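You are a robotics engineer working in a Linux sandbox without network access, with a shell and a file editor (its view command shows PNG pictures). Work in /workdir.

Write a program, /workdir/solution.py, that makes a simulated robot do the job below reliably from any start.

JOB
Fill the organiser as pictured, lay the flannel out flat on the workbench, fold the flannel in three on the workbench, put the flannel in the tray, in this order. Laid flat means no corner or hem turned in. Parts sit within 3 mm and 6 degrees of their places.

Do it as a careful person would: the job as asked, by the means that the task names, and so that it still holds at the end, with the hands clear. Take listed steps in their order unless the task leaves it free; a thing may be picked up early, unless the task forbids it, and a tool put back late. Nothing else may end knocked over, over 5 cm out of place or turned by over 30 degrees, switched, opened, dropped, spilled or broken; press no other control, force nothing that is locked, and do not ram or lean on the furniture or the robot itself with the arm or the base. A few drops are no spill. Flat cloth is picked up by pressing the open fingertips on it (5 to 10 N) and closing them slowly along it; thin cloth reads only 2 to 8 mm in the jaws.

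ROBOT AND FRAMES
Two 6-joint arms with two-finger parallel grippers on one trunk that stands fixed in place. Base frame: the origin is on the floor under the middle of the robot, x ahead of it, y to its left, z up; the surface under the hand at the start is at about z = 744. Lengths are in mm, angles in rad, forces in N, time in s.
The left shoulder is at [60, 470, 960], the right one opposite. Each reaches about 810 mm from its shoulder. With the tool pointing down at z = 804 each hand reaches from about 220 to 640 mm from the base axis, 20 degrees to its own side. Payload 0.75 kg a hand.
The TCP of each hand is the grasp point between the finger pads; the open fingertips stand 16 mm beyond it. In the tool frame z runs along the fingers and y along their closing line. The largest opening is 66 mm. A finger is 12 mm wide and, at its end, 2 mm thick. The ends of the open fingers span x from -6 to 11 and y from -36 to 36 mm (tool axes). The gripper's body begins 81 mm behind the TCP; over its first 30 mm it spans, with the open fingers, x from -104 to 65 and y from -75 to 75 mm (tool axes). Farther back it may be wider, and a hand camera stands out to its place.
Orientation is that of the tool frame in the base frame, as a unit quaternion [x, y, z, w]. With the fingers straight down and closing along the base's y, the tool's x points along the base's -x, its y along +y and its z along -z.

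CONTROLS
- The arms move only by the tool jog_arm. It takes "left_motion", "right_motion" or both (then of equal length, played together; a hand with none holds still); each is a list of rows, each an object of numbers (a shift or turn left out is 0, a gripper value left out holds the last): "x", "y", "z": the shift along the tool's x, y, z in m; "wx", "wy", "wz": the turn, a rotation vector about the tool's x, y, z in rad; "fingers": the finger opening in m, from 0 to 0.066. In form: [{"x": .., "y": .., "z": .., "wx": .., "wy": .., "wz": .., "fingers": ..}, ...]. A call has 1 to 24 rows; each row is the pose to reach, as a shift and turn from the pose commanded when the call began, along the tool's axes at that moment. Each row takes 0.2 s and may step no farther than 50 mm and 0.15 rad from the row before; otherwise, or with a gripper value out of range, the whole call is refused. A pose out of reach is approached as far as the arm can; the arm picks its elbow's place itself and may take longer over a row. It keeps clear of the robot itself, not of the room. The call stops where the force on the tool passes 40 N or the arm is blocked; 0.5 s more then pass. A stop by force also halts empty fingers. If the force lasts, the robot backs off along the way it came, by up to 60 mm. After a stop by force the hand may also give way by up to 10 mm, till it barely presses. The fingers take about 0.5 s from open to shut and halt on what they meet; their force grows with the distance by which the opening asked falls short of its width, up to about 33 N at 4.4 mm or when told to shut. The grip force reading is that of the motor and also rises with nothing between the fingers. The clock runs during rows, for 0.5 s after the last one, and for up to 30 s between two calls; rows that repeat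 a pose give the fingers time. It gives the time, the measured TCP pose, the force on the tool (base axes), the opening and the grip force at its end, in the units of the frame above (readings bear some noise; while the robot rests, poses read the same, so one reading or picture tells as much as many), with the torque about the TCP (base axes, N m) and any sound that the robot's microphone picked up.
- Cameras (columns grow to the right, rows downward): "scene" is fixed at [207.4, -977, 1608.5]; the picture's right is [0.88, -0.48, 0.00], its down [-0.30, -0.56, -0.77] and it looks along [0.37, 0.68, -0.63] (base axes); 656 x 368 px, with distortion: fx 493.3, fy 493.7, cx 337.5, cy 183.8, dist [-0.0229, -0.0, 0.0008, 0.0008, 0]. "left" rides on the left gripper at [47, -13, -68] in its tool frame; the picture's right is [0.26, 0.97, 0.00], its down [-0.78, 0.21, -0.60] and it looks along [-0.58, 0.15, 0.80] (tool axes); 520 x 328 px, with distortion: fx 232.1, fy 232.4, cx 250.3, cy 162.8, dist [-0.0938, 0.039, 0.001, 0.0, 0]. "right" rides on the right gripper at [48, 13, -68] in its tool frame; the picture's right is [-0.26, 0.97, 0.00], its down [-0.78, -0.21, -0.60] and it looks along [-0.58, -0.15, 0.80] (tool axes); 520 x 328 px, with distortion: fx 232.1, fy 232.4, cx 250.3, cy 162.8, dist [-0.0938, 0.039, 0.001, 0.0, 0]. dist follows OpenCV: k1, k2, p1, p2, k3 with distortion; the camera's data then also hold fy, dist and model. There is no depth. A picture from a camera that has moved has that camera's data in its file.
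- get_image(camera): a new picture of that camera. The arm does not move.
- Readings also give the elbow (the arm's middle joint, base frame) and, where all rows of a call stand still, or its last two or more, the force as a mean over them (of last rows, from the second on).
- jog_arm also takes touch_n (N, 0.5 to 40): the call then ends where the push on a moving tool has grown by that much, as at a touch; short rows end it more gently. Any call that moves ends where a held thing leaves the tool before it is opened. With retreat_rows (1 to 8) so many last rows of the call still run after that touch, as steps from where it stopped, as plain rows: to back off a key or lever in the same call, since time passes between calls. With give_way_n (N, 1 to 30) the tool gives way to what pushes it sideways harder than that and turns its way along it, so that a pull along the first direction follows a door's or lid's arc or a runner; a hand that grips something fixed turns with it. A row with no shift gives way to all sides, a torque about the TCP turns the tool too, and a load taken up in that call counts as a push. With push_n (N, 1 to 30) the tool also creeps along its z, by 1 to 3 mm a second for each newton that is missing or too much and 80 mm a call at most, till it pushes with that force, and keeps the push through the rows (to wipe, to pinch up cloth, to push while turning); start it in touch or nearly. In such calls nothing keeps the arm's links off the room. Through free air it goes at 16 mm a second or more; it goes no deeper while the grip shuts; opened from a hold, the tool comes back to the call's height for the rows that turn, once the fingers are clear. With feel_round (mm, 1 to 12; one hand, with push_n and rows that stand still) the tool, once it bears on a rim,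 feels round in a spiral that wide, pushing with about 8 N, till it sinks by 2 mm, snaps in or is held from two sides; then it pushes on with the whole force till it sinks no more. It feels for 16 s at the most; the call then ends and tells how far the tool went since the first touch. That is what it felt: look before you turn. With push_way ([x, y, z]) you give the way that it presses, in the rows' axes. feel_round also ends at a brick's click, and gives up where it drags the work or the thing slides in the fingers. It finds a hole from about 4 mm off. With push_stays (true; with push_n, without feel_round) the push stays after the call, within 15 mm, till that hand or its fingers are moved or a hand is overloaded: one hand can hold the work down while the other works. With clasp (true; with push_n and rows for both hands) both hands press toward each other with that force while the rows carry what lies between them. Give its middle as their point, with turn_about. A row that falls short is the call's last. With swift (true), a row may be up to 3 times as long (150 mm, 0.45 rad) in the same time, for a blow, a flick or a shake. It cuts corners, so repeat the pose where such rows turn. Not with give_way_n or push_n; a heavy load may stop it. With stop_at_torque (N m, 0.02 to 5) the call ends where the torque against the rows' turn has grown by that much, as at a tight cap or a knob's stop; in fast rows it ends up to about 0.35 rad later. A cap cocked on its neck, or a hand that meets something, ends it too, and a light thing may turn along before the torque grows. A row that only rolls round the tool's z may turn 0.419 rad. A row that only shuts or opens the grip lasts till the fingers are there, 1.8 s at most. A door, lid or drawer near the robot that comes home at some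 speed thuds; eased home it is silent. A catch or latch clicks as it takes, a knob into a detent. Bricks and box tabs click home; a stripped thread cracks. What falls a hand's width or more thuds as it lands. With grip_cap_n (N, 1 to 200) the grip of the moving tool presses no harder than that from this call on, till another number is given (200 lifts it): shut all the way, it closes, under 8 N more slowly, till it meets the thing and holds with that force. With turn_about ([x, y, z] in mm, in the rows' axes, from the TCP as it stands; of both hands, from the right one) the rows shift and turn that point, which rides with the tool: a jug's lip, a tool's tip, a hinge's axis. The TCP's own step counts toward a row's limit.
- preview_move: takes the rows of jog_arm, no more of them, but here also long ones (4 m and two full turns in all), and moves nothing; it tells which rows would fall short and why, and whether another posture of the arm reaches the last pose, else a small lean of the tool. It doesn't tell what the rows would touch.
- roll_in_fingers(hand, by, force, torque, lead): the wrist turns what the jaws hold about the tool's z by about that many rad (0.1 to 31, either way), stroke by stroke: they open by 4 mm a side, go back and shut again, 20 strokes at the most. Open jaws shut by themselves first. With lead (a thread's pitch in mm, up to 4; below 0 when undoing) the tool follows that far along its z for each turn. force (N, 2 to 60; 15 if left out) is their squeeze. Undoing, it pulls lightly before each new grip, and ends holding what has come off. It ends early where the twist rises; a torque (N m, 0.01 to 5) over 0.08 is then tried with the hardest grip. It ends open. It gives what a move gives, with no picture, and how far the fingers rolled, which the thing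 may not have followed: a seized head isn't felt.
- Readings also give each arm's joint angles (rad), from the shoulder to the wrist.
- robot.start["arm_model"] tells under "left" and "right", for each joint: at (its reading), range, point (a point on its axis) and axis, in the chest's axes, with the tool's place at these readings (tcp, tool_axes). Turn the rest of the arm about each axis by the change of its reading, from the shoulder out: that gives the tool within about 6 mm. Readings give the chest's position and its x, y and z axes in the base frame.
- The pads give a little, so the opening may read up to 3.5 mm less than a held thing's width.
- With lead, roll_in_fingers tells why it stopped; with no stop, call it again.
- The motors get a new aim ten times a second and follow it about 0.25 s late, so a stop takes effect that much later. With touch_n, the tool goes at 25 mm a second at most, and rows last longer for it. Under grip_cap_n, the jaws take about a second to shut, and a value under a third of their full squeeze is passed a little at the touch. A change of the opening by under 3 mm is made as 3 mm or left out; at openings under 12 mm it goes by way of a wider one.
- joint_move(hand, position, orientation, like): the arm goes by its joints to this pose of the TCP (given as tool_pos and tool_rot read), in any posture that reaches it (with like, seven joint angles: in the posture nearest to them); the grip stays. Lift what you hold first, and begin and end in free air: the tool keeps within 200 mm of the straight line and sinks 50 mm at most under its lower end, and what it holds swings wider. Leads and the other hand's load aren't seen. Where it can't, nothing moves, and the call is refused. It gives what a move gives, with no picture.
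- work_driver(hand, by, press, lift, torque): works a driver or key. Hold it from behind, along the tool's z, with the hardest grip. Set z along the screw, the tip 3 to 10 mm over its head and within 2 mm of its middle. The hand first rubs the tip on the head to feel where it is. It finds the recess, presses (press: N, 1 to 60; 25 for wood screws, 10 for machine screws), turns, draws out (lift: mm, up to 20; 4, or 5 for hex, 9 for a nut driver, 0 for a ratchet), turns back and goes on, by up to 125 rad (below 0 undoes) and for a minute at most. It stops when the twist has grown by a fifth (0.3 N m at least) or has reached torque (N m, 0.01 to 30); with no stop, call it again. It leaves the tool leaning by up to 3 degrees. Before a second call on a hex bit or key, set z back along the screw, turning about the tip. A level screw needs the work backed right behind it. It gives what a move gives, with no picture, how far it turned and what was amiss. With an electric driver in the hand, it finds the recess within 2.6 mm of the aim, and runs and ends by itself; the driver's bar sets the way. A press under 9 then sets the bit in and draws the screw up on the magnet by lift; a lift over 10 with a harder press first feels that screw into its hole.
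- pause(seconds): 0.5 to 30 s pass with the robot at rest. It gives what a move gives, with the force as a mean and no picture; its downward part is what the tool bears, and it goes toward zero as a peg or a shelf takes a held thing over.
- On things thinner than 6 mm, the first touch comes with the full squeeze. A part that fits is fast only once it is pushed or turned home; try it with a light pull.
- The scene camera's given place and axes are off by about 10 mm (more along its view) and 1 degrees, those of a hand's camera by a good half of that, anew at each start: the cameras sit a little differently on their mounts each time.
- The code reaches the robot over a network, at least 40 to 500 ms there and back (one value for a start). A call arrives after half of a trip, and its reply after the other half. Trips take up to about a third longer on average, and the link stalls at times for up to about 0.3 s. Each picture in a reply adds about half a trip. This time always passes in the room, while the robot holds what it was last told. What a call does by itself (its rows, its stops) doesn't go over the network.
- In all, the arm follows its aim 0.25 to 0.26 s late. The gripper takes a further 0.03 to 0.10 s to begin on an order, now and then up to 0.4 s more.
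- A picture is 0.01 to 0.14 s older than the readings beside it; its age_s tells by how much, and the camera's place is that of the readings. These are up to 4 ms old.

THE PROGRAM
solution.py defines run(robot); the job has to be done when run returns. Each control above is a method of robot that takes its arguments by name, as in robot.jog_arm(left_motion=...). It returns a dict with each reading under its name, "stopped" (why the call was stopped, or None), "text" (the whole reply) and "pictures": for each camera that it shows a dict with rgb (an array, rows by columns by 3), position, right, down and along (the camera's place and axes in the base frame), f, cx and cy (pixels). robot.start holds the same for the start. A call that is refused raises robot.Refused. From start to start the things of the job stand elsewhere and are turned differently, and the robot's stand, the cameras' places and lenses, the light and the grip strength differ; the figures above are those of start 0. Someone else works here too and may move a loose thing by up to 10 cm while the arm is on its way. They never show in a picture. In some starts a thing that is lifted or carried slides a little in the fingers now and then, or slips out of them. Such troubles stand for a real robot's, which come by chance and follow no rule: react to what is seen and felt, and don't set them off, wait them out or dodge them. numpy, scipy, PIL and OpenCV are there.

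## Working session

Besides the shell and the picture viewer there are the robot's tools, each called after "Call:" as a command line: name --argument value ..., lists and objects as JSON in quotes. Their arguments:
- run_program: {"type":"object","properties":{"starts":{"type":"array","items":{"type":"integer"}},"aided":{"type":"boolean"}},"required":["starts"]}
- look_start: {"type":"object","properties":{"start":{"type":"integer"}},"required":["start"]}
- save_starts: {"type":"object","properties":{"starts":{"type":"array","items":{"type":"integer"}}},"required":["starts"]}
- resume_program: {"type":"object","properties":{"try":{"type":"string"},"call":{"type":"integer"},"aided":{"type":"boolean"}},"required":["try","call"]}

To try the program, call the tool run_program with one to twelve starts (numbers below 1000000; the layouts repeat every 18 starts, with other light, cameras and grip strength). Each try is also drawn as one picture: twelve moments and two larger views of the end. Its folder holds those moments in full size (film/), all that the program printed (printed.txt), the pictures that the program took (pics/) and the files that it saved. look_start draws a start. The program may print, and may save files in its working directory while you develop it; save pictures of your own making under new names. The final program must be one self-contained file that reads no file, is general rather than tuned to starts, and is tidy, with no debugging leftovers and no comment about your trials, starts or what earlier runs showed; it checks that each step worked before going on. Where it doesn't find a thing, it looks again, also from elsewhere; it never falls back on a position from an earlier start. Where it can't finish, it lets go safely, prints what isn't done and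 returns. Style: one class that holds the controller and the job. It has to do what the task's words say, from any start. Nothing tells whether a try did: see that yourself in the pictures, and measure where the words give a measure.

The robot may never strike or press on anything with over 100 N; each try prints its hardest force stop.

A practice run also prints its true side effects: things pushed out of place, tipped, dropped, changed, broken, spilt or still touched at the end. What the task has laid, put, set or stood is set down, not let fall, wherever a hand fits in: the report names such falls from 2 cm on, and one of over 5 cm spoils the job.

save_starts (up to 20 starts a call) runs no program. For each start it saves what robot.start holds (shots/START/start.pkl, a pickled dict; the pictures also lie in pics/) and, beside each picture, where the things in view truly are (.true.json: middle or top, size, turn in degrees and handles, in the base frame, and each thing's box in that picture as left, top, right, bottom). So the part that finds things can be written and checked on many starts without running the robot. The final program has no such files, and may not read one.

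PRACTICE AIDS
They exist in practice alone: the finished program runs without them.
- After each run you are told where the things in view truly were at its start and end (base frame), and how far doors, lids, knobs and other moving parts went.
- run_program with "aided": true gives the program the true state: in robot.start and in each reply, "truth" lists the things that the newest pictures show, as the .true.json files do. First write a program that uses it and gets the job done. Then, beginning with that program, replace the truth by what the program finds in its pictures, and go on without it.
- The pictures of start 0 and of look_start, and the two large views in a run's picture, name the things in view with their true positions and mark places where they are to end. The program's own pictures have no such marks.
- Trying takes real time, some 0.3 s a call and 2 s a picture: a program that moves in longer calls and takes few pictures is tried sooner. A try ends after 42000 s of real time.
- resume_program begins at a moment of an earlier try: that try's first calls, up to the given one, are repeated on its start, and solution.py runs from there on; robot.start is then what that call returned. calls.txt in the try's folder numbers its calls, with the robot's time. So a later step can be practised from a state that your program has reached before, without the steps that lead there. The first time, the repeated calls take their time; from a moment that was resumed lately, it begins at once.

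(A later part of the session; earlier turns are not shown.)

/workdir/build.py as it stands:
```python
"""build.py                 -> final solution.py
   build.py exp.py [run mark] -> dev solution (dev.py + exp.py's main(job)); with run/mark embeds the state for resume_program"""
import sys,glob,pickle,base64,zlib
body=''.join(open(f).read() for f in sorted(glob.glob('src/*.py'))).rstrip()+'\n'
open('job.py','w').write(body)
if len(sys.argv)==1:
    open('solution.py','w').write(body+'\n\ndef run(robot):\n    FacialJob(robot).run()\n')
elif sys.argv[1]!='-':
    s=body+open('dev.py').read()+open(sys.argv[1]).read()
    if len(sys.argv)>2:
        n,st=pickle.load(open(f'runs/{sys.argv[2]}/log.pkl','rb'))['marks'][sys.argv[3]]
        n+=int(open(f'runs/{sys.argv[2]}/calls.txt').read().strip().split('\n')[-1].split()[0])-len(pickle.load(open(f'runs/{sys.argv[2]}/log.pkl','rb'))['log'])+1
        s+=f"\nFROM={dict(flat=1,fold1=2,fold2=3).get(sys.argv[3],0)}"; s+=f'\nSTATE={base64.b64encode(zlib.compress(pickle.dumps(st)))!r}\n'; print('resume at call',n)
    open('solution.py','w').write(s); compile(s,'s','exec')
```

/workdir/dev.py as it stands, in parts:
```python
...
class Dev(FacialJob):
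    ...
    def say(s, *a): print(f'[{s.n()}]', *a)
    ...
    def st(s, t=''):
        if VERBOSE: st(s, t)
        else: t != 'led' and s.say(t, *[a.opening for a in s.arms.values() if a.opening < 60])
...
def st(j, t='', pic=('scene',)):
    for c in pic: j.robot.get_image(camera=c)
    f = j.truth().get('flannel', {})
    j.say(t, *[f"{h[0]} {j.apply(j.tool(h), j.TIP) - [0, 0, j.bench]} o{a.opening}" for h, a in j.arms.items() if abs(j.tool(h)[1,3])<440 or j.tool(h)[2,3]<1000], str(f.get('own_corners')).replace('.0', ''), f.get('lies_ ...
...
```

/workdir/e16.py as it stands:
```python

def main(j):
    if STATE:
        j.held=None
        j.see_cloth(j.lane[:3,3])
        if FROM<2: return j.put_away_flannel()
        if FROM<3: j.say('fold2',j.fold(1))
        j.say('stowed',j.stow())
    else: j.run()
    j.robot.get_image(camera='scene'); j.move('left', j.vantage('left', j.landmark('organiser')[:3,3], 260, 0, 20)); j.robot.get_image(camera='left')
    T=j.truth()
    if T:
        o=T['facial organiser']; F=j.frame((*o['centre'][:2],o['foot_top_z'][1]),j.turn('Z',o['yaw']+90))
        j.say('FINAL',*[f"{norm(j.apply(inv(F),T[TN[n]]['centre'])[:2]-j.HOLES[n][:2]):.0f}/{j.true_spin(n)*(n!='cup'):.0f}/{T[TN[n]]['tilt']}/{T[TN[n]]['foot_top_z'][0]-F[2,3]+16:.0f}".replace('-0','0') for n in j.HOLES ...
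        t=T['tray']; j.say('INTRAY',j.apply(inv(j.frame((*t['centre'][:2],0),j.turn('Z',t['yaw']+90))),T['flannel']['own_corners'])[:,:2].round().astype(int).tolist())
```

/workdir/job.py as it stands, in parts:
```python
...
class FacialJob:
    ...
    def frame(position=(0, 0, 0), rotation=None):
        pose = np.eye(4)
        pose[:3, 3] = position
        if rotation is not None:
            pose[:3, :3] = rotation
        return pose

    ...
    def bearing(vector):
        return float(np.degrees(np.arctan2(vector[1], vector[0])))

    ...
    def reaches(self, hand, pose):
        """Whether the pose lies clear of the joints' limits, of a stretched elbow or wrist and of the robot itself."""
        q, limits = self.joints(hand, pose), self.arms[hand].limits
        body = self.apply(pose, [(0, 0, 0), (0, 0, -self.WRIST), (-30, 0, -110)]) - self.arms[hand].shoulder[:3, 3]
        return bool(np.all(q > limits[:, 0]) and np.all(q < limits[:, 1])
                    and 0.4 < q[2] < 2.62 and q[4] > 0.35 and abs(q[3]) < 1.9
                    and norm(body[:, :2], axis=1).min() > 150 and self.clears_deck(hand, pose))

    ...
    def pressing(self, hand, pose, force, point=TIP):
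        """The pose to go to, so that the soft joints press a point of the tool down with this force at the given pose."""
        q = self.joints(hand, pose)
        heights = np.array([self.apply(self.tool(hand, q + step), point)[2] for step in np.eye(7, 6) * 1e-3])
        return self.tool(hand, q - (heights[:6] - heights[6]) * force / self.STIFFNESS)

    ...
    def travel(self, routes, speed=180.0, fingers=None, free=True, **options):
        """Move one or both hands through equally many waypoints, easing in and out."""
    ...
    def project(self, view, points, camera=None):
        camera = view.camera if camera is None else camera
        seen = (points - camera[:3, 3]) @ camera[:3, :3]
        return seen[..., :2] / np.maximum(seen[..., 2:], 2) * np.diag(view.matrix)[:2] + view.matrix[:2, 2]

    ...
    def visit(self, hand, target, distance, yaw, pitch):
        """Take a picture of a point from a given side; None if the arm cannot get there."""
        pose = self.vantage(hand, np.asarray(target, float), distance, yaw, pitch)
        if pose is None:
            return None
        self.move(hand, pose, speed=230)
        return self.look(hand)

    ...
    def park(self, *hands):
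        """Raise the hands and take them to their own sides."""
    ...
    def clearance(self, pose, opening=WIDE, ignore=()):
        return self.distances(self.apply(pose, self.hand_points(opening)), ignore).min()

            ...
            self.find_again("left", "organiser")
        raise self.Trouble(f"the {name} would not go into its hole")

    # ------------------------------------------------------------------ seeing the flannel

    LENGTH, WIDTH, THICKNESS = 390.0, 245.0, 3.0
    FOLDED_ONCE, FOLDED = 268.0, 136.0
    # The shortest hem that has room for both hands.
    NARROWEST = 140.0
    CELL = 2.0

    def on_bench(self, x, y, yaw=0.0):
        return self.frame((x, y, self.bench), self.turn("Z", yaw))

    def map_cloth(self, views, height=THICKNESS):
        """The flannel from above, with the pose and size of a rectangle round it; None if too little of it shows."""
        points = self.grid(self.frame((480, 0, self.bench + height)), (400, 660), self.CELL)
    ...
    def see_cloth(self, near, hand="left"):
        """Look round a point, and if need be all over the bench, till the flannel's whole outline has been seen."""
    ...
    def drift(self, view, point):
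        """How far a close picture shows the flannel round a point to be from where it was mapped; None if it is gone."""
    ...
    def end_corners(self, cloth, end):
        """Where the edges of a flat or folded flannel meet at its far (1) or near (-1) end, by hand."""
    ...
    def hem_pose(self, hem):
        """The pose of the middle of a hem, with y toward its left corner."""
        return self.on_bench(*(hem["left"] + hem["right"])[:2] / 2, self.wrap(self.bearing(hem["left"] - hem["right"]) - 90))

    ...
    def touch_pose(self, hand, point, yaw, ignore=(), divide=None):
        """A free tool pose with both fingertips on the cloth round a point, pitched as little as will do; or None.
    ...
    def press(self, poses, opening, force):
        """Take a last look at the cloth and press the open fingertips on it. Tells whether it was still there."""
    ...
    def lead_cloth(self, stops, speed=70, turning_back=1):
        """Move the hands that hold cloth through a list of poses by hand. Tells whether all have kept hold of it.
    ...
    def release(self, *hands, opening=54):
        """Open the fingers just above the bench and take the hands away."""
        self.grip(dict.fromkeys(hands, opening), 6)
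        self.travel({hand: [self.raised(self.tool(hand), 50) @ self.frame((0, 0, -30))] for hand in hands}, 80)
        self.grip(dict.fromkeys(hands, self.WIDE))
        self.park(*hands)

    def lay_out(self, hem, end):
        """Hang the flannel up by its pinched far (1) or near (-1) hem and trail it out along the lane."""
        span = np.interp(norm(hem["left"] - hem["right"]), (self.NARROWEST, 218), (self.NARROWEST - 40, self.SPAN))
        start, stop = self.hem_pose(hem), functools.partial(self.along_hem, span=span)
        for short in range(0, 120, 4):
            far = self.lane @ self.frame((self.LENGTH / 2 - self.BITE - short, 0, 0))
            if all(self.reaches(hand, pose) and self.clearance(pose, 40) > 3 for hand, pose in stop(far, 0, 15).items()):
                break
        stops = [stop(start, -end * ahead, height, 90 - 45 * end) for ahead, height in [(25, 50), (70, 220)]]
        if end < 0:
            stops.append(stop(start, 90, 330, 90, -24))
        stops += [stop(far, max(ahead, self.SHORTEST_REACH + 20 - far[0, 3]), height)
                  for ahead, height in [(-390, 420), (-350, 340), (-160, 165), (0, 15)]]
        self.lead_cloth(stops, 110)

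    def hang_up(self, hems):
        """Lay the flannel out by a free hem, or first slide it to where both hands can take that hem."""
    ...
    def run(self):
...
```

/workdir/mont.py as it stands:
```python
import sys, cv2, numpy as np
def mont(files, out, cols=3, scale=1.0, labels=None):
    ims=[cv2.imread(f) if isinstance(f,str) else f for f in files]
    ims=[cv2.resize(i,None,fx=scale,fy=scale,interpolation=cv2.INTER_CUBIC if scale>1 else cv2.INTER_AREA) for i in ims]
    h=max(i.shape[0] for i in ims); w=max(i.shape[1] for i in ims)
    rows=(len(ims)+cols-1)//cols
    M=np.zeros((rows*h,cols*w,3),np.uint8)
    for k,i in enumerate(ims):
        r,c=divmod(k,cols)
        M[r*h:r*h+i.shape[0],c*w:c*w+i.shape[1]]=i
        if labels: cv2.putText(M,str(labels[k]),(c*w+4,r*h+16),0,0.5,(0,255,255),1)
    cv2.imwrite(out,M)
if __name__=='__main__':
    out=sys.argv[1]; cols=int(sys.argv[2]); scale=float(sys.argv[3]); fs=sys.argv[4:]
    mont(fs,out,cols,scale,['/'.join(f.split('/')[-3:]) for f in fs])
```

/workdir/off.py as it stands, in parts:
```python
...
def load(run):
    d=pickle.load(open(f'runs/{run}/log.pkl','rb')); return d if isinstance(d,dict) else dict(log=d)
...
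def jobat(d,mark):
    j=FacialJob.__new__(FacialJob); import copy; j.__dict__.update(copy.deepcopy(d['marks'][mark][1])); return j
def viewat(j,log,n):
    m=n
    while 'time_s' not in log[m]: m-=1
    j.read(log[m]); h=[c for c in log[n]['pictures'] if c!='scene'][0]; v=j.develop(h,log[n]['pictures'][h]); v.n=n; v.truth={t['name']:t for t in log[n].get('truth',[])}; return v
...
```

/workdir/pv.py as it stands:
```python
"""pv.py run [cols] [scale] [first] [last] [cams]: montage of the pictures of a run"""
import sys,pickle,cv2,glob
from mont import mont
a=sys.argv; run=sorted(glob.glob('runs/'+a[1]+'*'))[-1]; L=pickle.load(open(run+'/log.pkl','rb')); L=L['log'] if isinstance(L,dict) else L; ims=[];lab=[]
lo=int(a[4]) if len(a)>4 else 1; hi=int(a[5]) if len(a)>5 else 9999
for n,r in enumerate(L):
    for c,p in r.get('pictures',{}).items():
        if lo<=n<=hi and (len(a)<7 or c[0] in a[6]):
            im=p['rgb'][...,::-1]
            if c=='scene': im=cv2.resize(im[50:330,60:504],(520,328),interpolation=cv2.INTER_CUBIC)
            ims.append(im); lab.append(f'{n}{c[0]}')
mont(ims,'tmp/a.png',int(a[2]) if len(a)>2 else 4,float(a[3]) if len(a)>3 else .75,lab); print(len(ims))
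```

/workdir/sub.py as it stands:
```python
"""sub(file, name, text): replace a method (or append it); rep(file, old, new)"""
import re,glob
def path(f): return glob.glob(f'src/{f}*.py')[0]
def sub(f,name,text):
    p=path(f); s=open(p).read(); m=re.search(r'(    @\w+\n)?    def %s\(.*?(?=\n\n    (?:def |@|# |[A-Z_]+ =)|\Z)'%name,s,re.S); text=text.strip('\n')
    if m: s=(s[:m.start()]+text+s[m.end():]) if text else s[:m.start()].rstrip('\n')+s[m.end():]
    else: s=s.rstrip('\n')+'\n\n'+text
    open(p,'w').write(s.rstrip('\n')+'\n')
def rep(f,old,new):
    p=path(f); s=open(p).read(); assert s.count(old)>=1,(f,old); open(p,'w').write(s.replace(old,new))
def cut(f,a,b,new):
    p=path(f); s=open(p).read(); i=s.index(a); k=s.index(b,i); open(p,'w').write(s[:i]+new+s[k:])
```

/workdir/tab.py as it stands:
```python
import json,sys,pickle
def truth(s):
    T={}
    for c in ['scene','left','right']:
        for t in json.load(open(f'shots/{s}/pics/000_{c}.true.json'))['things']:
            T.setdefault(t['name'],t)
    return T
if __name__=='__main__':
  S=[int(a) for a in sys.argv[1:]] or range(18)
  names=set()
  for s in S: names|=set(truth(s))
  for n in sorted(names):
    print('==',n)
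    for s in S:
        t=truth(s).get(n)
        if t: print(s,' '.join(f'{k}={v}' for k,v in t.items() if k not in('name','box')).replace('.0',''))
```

```bash
cd /workdir && python3 pv.py 047 3 1 58 69 left,right; grep -h "MARK flat" -B5 runs/043*/out.txt | grep " cloth" | cut -c1-200
```

```text
5
[304] cloth 3 1.0 [456.9  27.4  -5.3] [398. 247.] [[-195, -126, 3], [-193, 121, 8], [195, 123, 6], [191, -113, 14]] 1.0 14
[401] cloth 3 1.0 [459.   21.5  -2.9] [398. 248.] [[-191, -128, 3], [-189, 121, 3], [198, 123, 5], [198, -108, 18]] 0.99 18
[506] cloth 3 1.01 [460.3  21.4  -5. ] [400. 248.] [[-188, -127, 3], [-192, 113, 3], [200, 126, 5], [196, -117, 16]] 1.0 16
[312] cloth 3 1.02 [458.5 164.3  -2.1] [400. 246.] [[-202, -124, 3], [-198, 120, 8], [189, 123, 3], [190, -119, 2]] 1.0 12
[356] cloth 3 0.99 [479.4  63.5 -10.4] [400. 247.] [[-194, -126, 4], [-188, 120, 9], [194, 123, 7], [193, -111, 17]] 0.99 16
[474] cloth 4 0.99 [476.8  58.  -10.5] [399. 250.] [[-193, -123, 3], [-192, 123, 5], [195, 126, 8], [187, -97, 21]] 0.98 20
[525] cloth 3 0.99 [479.5  59.3 -11.9] [397. 249.] [[-194, -124, 3], [-190, 123, 3], [195, 128, 7], [194, -101, 17]] 0.98 16
[253] cloth 3 0.99 [497.3 -20.    4.2] [401. 247.] [[-202, -124, 3], [-190, 122, 9], [190, 123, 7], [182, -113, 12]] 0.97 12
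[272] cloth 3 0.99 [484.  -17.8   2.8] [399. 247.] [[-199, -122, 3], [-188, 124, 6], [195, 124, 5], [186, -111, 10]] 1.0 13
[363] cloth 3 1.0 [483.8 -19.1   2. ] [396. 249.] [[-200, -122, 3], [-195, 127, 3], [192, 126, 8], [190, -105, 11]] 0.99 14
[334] cloth 3 0.99 [449.8  17.   -2.6] [400. 246.] [[-196, -124, 3], [-189, 122, 8], [196, 126, 9], [194, -105, 12]] 0.98 16
[435] cloth 3 0.99 [452.3  16.3  -3.8] [395. 248.] [[-191, -125, 3], [-193, 122, 4], [195, 124, 9], [195, -105, 9]] 0.99 13
[307] cloth 3 0.99 [478.7  -4.3   2.6] [401. 247.] [[-201, -125, 3], [-191, 121, 8], [197, 122, 8], [188, -111, 11]] 1.0 12
[346] cloth 3 0.99 [480.  -11.8   2.5] [402. 245.] [[-201, -125, 3], [-191, 120, 9], [192, 119, 3], [185, -115, 11]] 0.99 10
[317] cloth 3 0.98 [523.9  56.2  -7.7] [393. 247.] [[-201, -123, 3], [-185, 119, 9], [189, 117, 7], [181, -117, 11]] 0.97 17
[280] cloth 3 0.99 [456.7 -12.    2.1] [398. 248.] [[-203, -122, 3], [-193, 124, 9], [194, 117, 5], [184, -118, 11]] 1.0 13
```

View /workdir/tmp/a.png

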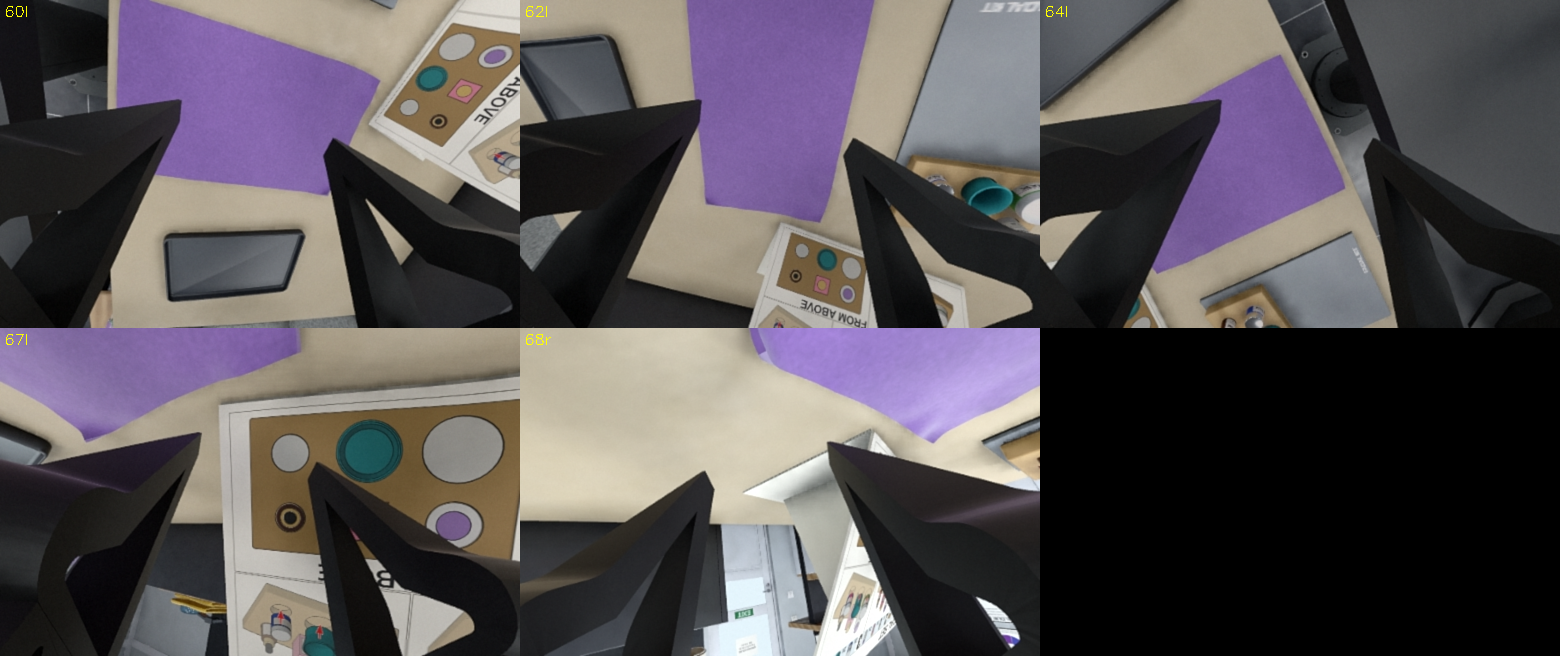

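```bash
cd /workdir && cat > fc.py <<'EOF'
"""fc.py run...: zoom on the far corners of the flat flannel"""
from off import *
import glob,re
ims=[];lab=[]
for a in sys.argv[1:]:
    r,n=a.split(':'); run=sorted(glob.glob('runs/'+r+'*'))[-1][5:]; d=load(run); L=d['log']; j=jobat(d,list(d['marks'])[-1])
    k=[k for k in d['keep'] if k[0]==int(n)][0]; V=[viewat(j,L,m) for m in k[2]]; c=j.map_cloth(V); C=j.end_corners(c,1)
    for h in ('right','left'):
        for v in V[:3]:
            ims.append(cv2.resize(cv2.getRectSubPix(np.ascontiguousarray(v.rgb[...,::-1].clip(0,255).astype(np.uint8)),(64,64),tuple(j.project(v,C[h]))),(256,256),interpolation=cv2.INTER_CUBIC)); lab.append(f'{run[9:]}:{v.n}{h[0]}')
mont(ims,'tmp/a.png',6,1,lab)
EOF
grep -l "^\[474\] cloth" runs/043*/out.txt; grep -l "^\[334\] cloth" runs/043*/out.txt;  python3 fc.py 043_start85:474 043_start85:525 043_start90:334
```

```text
runs/043_start83/out.txt
runs/043_start89/out.txtTraceback (most recent call last):
  File "/workdir/fc.py", line 7, in <module>
    k=[k for k in d['keep'] if k[0]==int(n)][0]; V=[viewat(j,L,m) for m in k[2]]; c=j.map_cloth(V); C=j.end_corners(c,1)
      ~~~~~~~~~~~~~~~~~~~~~~~~~~~~~~~~~~~~~~^^^
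IndexError: list index out of range
```

View /workdir/tmp/a.png

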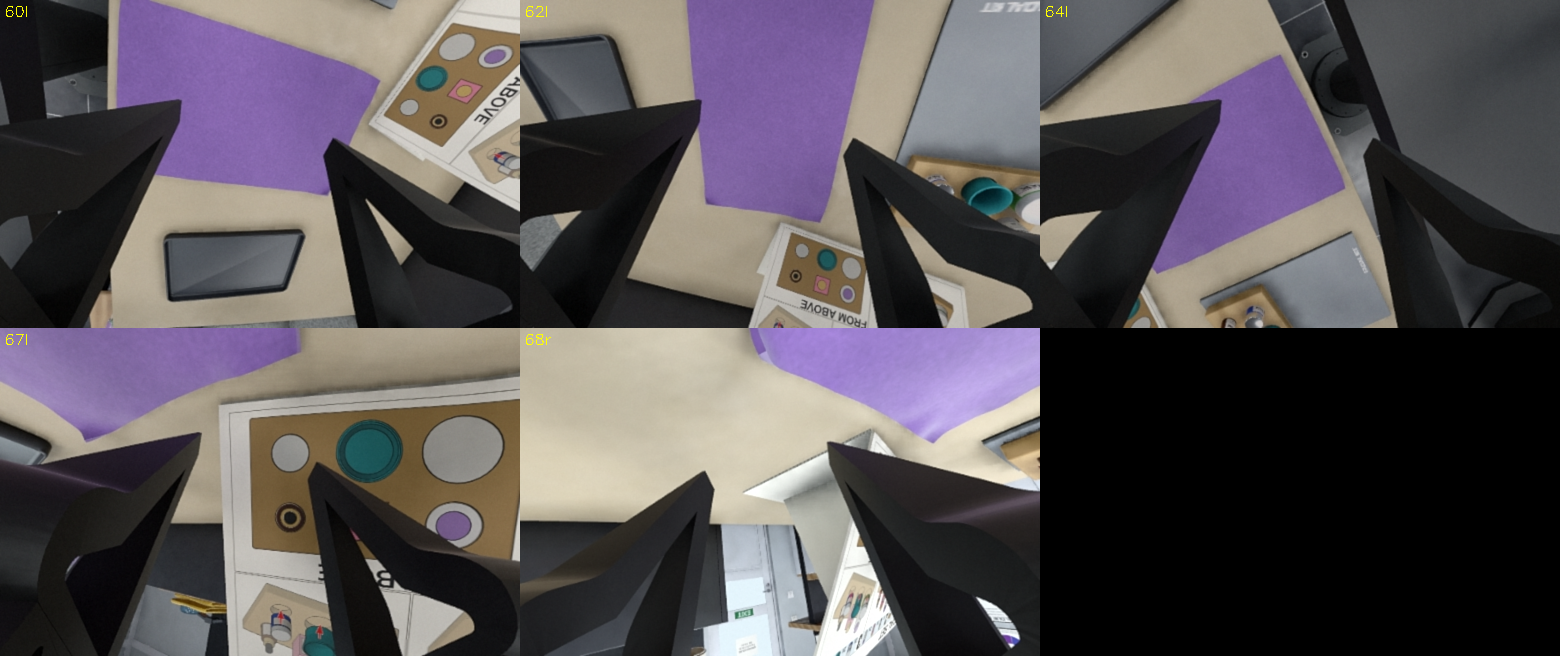

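```bash
cd /workdir && python3 fc.py 043_start83:474 043_start83:356 043_start89:334 043_start99:280
```

```text
(no output)
```

View /workdir/tmp/a.png

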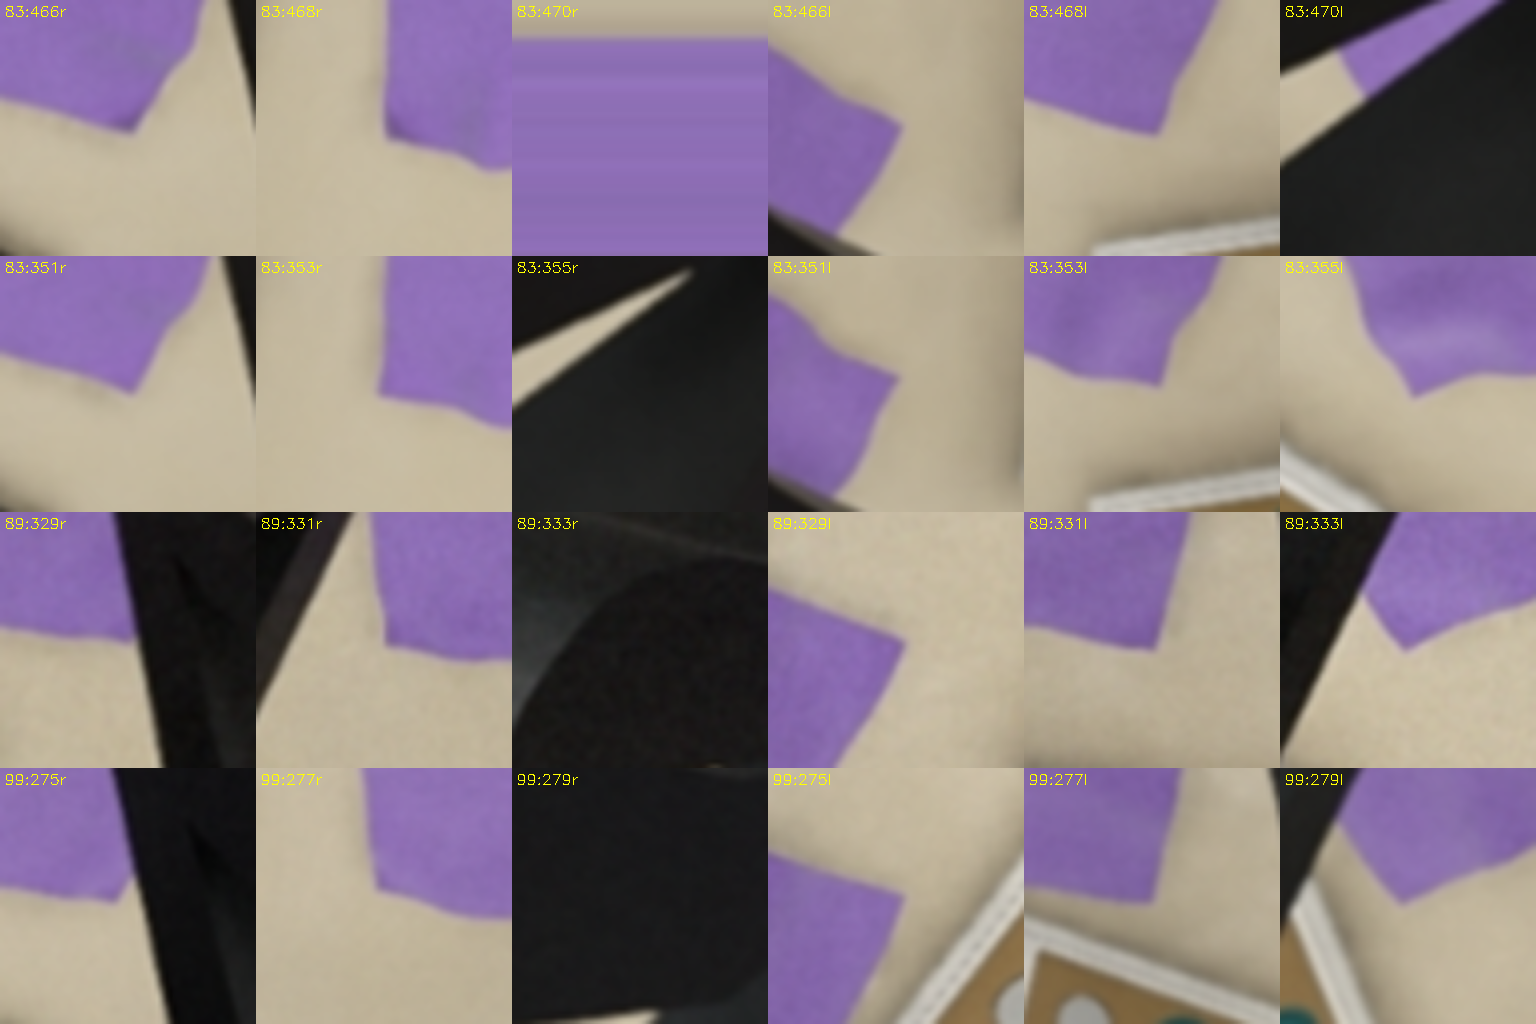

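```bash
cd /workdir && grep -n "def visit" -A22 src/*.py | cut -d- -f3- && grep -n "def park" -A24 src/*.py | cut -d- -f3- && cat > e19.py <<'EOF'

def closeups(j,C):
    for yaw in (-10,80): j.visit('right',C['right'],170,yaw,10)
    j.park('right')
def main(j):
    j.held=None
    c=j.see_cloth(j.lane[:3,3]); C=j.end_corners(c,1); closeups(j,C)
    F=j.hem_pose(C)
    def at(inside,back): return {h:j.touch_pose(h,C[h]-back*F[:3,0]-s*inside*F[:3,1],j.bearing(F[:,0])-s*45,divide=F) for h,s in j.SIDE.items()}
    a,b=at(45,16),at(-8,5)
    j.press(a,8,3); st(j,'pressed')
    j.travel({h:[j.pressing(h,j.arms[h].drift@b[h],3)] for h in a},40,free=False); st(j,'wiped')
    j.release(*j.HANDS,opening=8)
    j.see_cloth(j.lane[:3,3]); closeups(j,C)
EOF
python3 build.py e19.py 043_start89 flat
```

```text
src/40_calib.py:182:    def visit(self, hand, target, distance, yaw, pitch):
        """Take a picture of a point from a given side; None if the arm cannot get there."""
        pose = self.vantage(hand, np.asarray(target, float), distance, yaw, pitch)
        if pose is None:
            return None
        self.move(hand, pose, speed=230)
        return self.look(hand)

    def find_landmark(self, hand, name):
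        """Search the hand's side of the bench for a landmark."""
        for x, y, yaw in [(430, 330, 0), (430, 440, 0), (430, 200, 0), (480, 330, -70), (380, 380, 60), (430, 80, -30)]:
            side = self.SIDE[hand]
            self.move(hand, self.frame((x, side * y, 1030), self.downward(side * yaw, 22)), speed=230)
            view = self.look(hand)
            self.sight_fingers(view)
            if self.discover(view, name):
                return view
        raise self.Trouble(f"the {name} was not found")

    def find_border(self, views, colour, near, length):
        """The pose of the straight border near a pose at which a colour begins, going along x; None if there is none."""
        step, best, border = 3, 0.2, None
        for yaw in np.arange(-36, 37, 1.5):
src/40_calib.py:240:    def park(self, *hands):
        """Raise the hands and take them to their own sides."""
        def route(hand):
            pose = self.tool(hand)
            return [self.raised(pose, max(self.bench + 170 - pose[2, 3], 0)),
                    self.frame((330, self.SIDE[hand] * 450, 1030), self.downward())]

        for _ in range(3):
            if not self.travel({hand: route(hand) for hand in hands}, speed=230):
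                break

    def survey(self):
        """Find the organiser, the board and the tray, and calibrate both arms on them."""
        for hand in self.HANDS:
            self.sight_fingers(self.develop(hand, self.robot.start["pictures"][hand]))
        self.park(*self.HANDS)
        views = [self.find_landmark("left", "organiser")]
        self.find_leaflet(views)
        for side in [(260, 90, 20), (250, 0, 25), (330, 0, -15), (260, -80, 20), (260, -150, 20)]:
            views.append(self.visit("left", self.landmark("organiser")[:3, 3], *side))
            self.study(views[-1])
        self.park("left")
        self.find_landmark("right", "tray")
        for name, side in [("tray", (360, -70, 20)), ("tray", (370, 10, -15)), ("tray", (350, 100, 15)),
                           ("organiser", (480, 50, -30)), ("organiser", (420, 90, -20))]:
resume at call 435
```

Call:
resume_program --try "043_start89" --call 435 --aided true

```text
start 89: the program ran to its end; ended at 915 s after 37 calls; force stops 0; side effects: none; picture: runs/048_start89/film.png
truly, at the start (base frame, mm): cleanser bottle middle [426.0, 358.0, 783.0], turned -96.0 degrees; rose toner flask middle [471.0, 525.0, 781.0], turned 52.0 degrees; serum dropper bottle middle [433.0, 432.0, 778.0], turned -96.0 degrees; clay mask pot middle [348.0, 489.0, 762.0], turned 16.0 degrees; mask mixing cup middle [339.0, 341.0, 760.0], turned 140.0 degrees; eye balm pot middle [328.0, 561.0, 760.0], turned -137.0 degrees; flannel middle [478.0, 131.0, 748.0], its own corners [[487.0, 36.0, 734.0], [489.0, 108.0, 734.0], [540.0, 307.0, 742.0], [617.0, 77.0, 735.0]], 41% lying open; workbench top [623.0, 67.0, 731.0], turned -96.0 degrees; cloth tray top [430.0, -259.0, 735.0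], turned -93.0 degrees; facial kit board middle [468.0, 429.0, 735.0], turned -96.0 degrees; tray middle [430.0, -259.0, 741.0], turned -93.0 degrees; facial organiser middle [562.0, 420.0, 752.0], turned -96.0 degrees
truly, at the end (base frame, mm): cleanser bottle middle [600.0, 482.0, 793.0], turned -95.0 degrees; rose toner flask middle [593.0, 417.0, 791.0], turned 85.0 degrees; serum dropper bottle middle [586.0, 352.0, 788.0], turned -96.0 degrees; clay mask pot middle [540.0, 488.0, 772.0], turned -92.0 degrees; mask mixing cup middle [533.0, 422.0, 770.0], turned -72.0 degrees; eye balm pot middle [527.0, 357.0, 770.0], turned -98.0 degrees; flannel middle [451.0, 21.0, 734.0], its own corners [[250.0, -93.0, 734.0], [264.0, 154.0, 735.0], [654.0, 135.0, 738.0], [637.0, -110.0, 738.0]], 100% lying open; workbench top [623.0, 67.0, 731.0], turned -96.0 degrees; cloth tray top [430.0, -259.0, 735.0], turned -93.0 degrees; facial kit board middle [468.0, 429.0, 735.0], turned -96.0 degrees; tray middle [430.0, -259.0, 741.0], turned -93.0 degrees; facial organiser middle [563.0, 420.0, 752.0], turned -96.0 degrees
```

```bash
cd /workdir && cat runs/048*/out.txt | cut -c1-260; python3 pv.py 048 3 0.9 1 40 right
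```

```text
[7] cloth 3 1.0 [452.1  15.8  -3.7] [396. 249.] [[-191, -125, 3], [-193, 123, 4], [195, 125, 9], [196, -105, 9]] 0.99 13
[14] drift [ 2. -0. -0.] 0.99
[15] drift [-3. -2. -0.] 0.98
[17] pressed 3.4 3.4
[18] pressed 0.3 0.4
[19] pressed l [637.8  81.2   6.7] o8.0 r [625.4 -69.9   6.7] o7.7 [[250, -93, 734], [264, 154, 735], [651, 131, 736], [635, -98, 742]] 0.99 742.0
[21] wiped l [645.2 123.3   6.3] o8.0 r [ 624.5 -114.     6.3] o7.7 [[250, -93, 734], [264, 154, 735], [653, 138, 733], [636, -112, 733]] 1.0 742.0
[32] cloth 3 1.01 [452.2  16.9  -3.3] [396. 249.] [[-192, -124, 3], [-192, 123, 4], [199, 126, 7], [195, -119, 7]] 1.0 14
5
```

View /workdir/tmp/a.png

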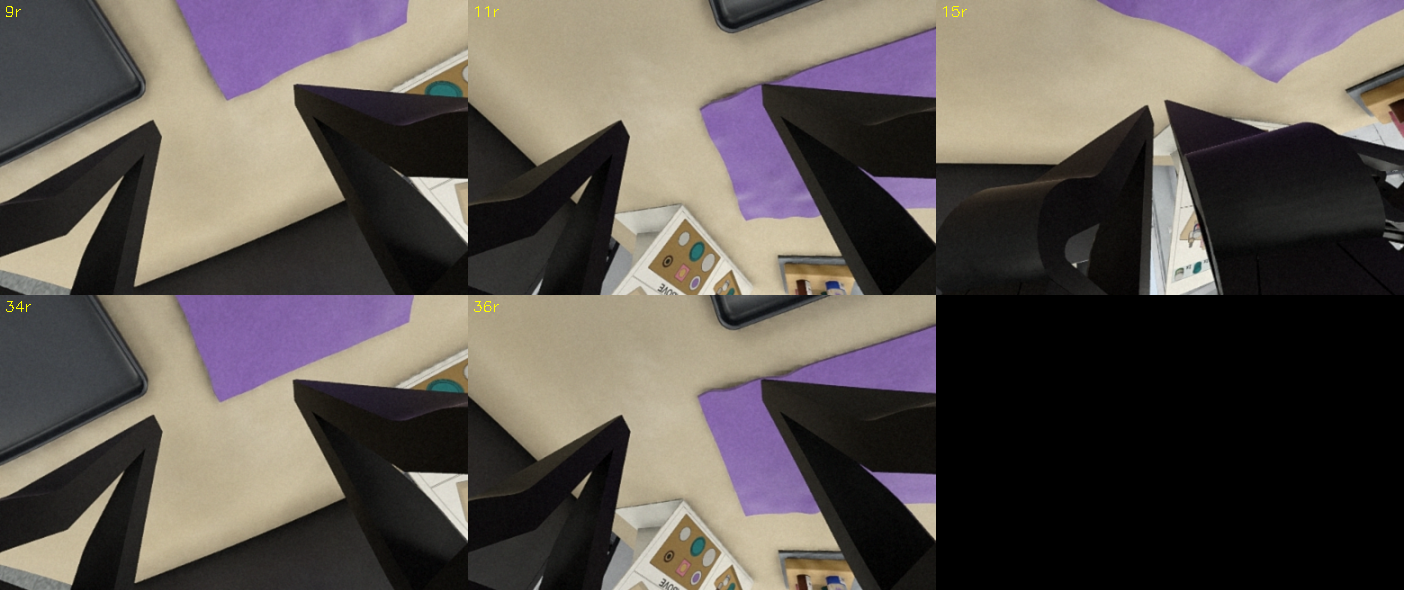

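```bash
cd /workdir && python3 - <<'EOF'
from sub import *
sub('80_cloth','lay_out','''    def lay_out(self, hem, end):
        """Hang the flannel up by its pinched far (1) or near (-1) hem, trail it out along the lane and pull the hem taut."""
        span = np.interp(norm(hem["left"] - hem["right"]), (self.NARROWEST, 218), (self.NARROWEST - 25, self.SPAN))
        start, stop = self.hem_pose(hem), functools.partial(self.along_hem, span=span)
        for short in range(0, 120, 4):
            far = self.lane @ self.frame((self.LENGTH / 2 - self.BITE - short, 0, 0))
            last = stop(far, 0, 15, span=span + 24)
            if all(self.reaches(hand, pose) and self.clearance(pose, 40) > 3 for hand, pose in last.items()):
                break
        stops = [stop(start, -end * ahead, height, 90 - 45 * end) for ahead, height in [(25, 50), (70, 220)]]
        if end < 0:
            stops.append(stop(start, 90, 330, 90, -24))
        stops += [stop(far, max(ahead, self.SHORTEST_REACH + 20 - far[0, 3]), height)
                  for ahead, height in [(-390, 420), (-350, 340), (-160, 165)]]
        self.lead_cloth(stops + [last], 110)
''')
rep('70_seecloth','NARROWEST = 140.0','NARROWEST = 155.0')
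EOF
cat src/45* | head -50
```

```text
    # ------------------------------------------------------------------ keeping clear

    def hand_points(self, opening):
        """Points all over the fingers, the rail, the cameras and the wrist, in the tool frame."""
        points = []
        for depth in np.r_[0:40:4, 40:96:8]:
            d = min(depth, 66)
            across = np.linspace(-2 - 0.42 * d, 8 + 0.2 * d + 7 * (depth > 52), 5)
            outward = opening / 2 + np.linspace(0.098 * d, 2.1 + 0.431 * d, 3)
            points += itertools.product(across, np.r_[outward, -outward], [16.7 - depth])
        for box in [((-28, 16), (-75, 75), (-110, -81)), ((30, 65), (-24, 24), (-92, -68)),
                    ((-112, -50), (-23, 23), (-140, -92)), ((-32, 32), (-60, 60), (-215, -135))]:
            points += itertools.product(*(np.linspace(low, high, (high - low) // 18 + 2) for low, high in box))
        return np.array(points)

    @staticmethod
    def outside(*excesses):
        """The distance from a shape, given how far points lie beyond each of its bounds."""
        excesses = np.array(excesses)
        return norm(np.maximum(excesses, 0), axis=0) + np.minimum(excesses.max(0), 0)

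    def part_distance(self, name, pose, points):
        x, y, z = self.apply(inv(pose), points).T
        distances = []
        for colour, rings in self.SHAPES[name].items():
            (low, _), (high, radius) = np.min(rings, axis=0), np.max(rings, axis=0)
            sideways = (np.abs(x), np.abs(y)) if colour == self.SQUARE else (np.hypot(x, y),)
            distances.append(self.outside(low - z, z - high, *(np.array(sideways) - radius)))
        return np.min(distances, axis=0)

    def distances(self, points, ignore=()):
        """How far points are from the bench and from all that is known to stand on it."""
        distances = [points[:, 2] - self.bench + 1e3 * ("bench" in ignore)]
        for name in set(self.places) - set(ignore):
            x, y, z = self.apply(inv(self.landmark(name)), points).T
            half_x, half_y, _, top, _ = self.LANDMARKS[name]
            ahead = (np.abs(x) * top + z * half_x) / np.hypot(top, half_x) if name == "leaflet" else np.abs(x) - half_x
            distances.append(self.outside(ahead, np.abs(y) - half_y, z))
        distances += [self.part_distance(name, pose, points) for name, pose in self.parts.items() if name not in ignore]
        return np.min(distances, axis=0)

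    def clearance(self, pose, opening=WIDE, ignore=()):
        return self.distances(self.apply(pose, self.hand_points(opening)), ignore).min()
```

```bash
cd /workdir && python3 - <<'EOF'
from sub import *
rep('80_cloth','''        for short in range(0, 120, 4):
            far = self.lane @ self.frame((self.LENGTH / 2 - self.BITE - short, 0, 0))
            last = stop(far, 0, 15, span=span + 24)''','''        for short, wider in itertools.product(range(0, 120, 4), (24, 12, 0)):
            far = self.lane @ self.frame((self.LENGTH / 2 - self.BITE - short, 0, 0))
            last = stop(far, 0, 15, span=span + wider)''')
rep('80_cloth','''        stops = [stop(start, -end * ahead''','''        self.say('short', short, wider)
        stops = [stop(start, -end * ahead''')
EOF
python3 build.py e16.py; python3 -c "print([(s,s%18) for s in (101,109,111,112,115,116,118,120,124,119)])"
```

```text
[(101, 11), (109, 1), (111, 3), (112, 4), (115, 7), (116, 8), (118, 10), (120, 12), (124, 16), (119, 11)]
```

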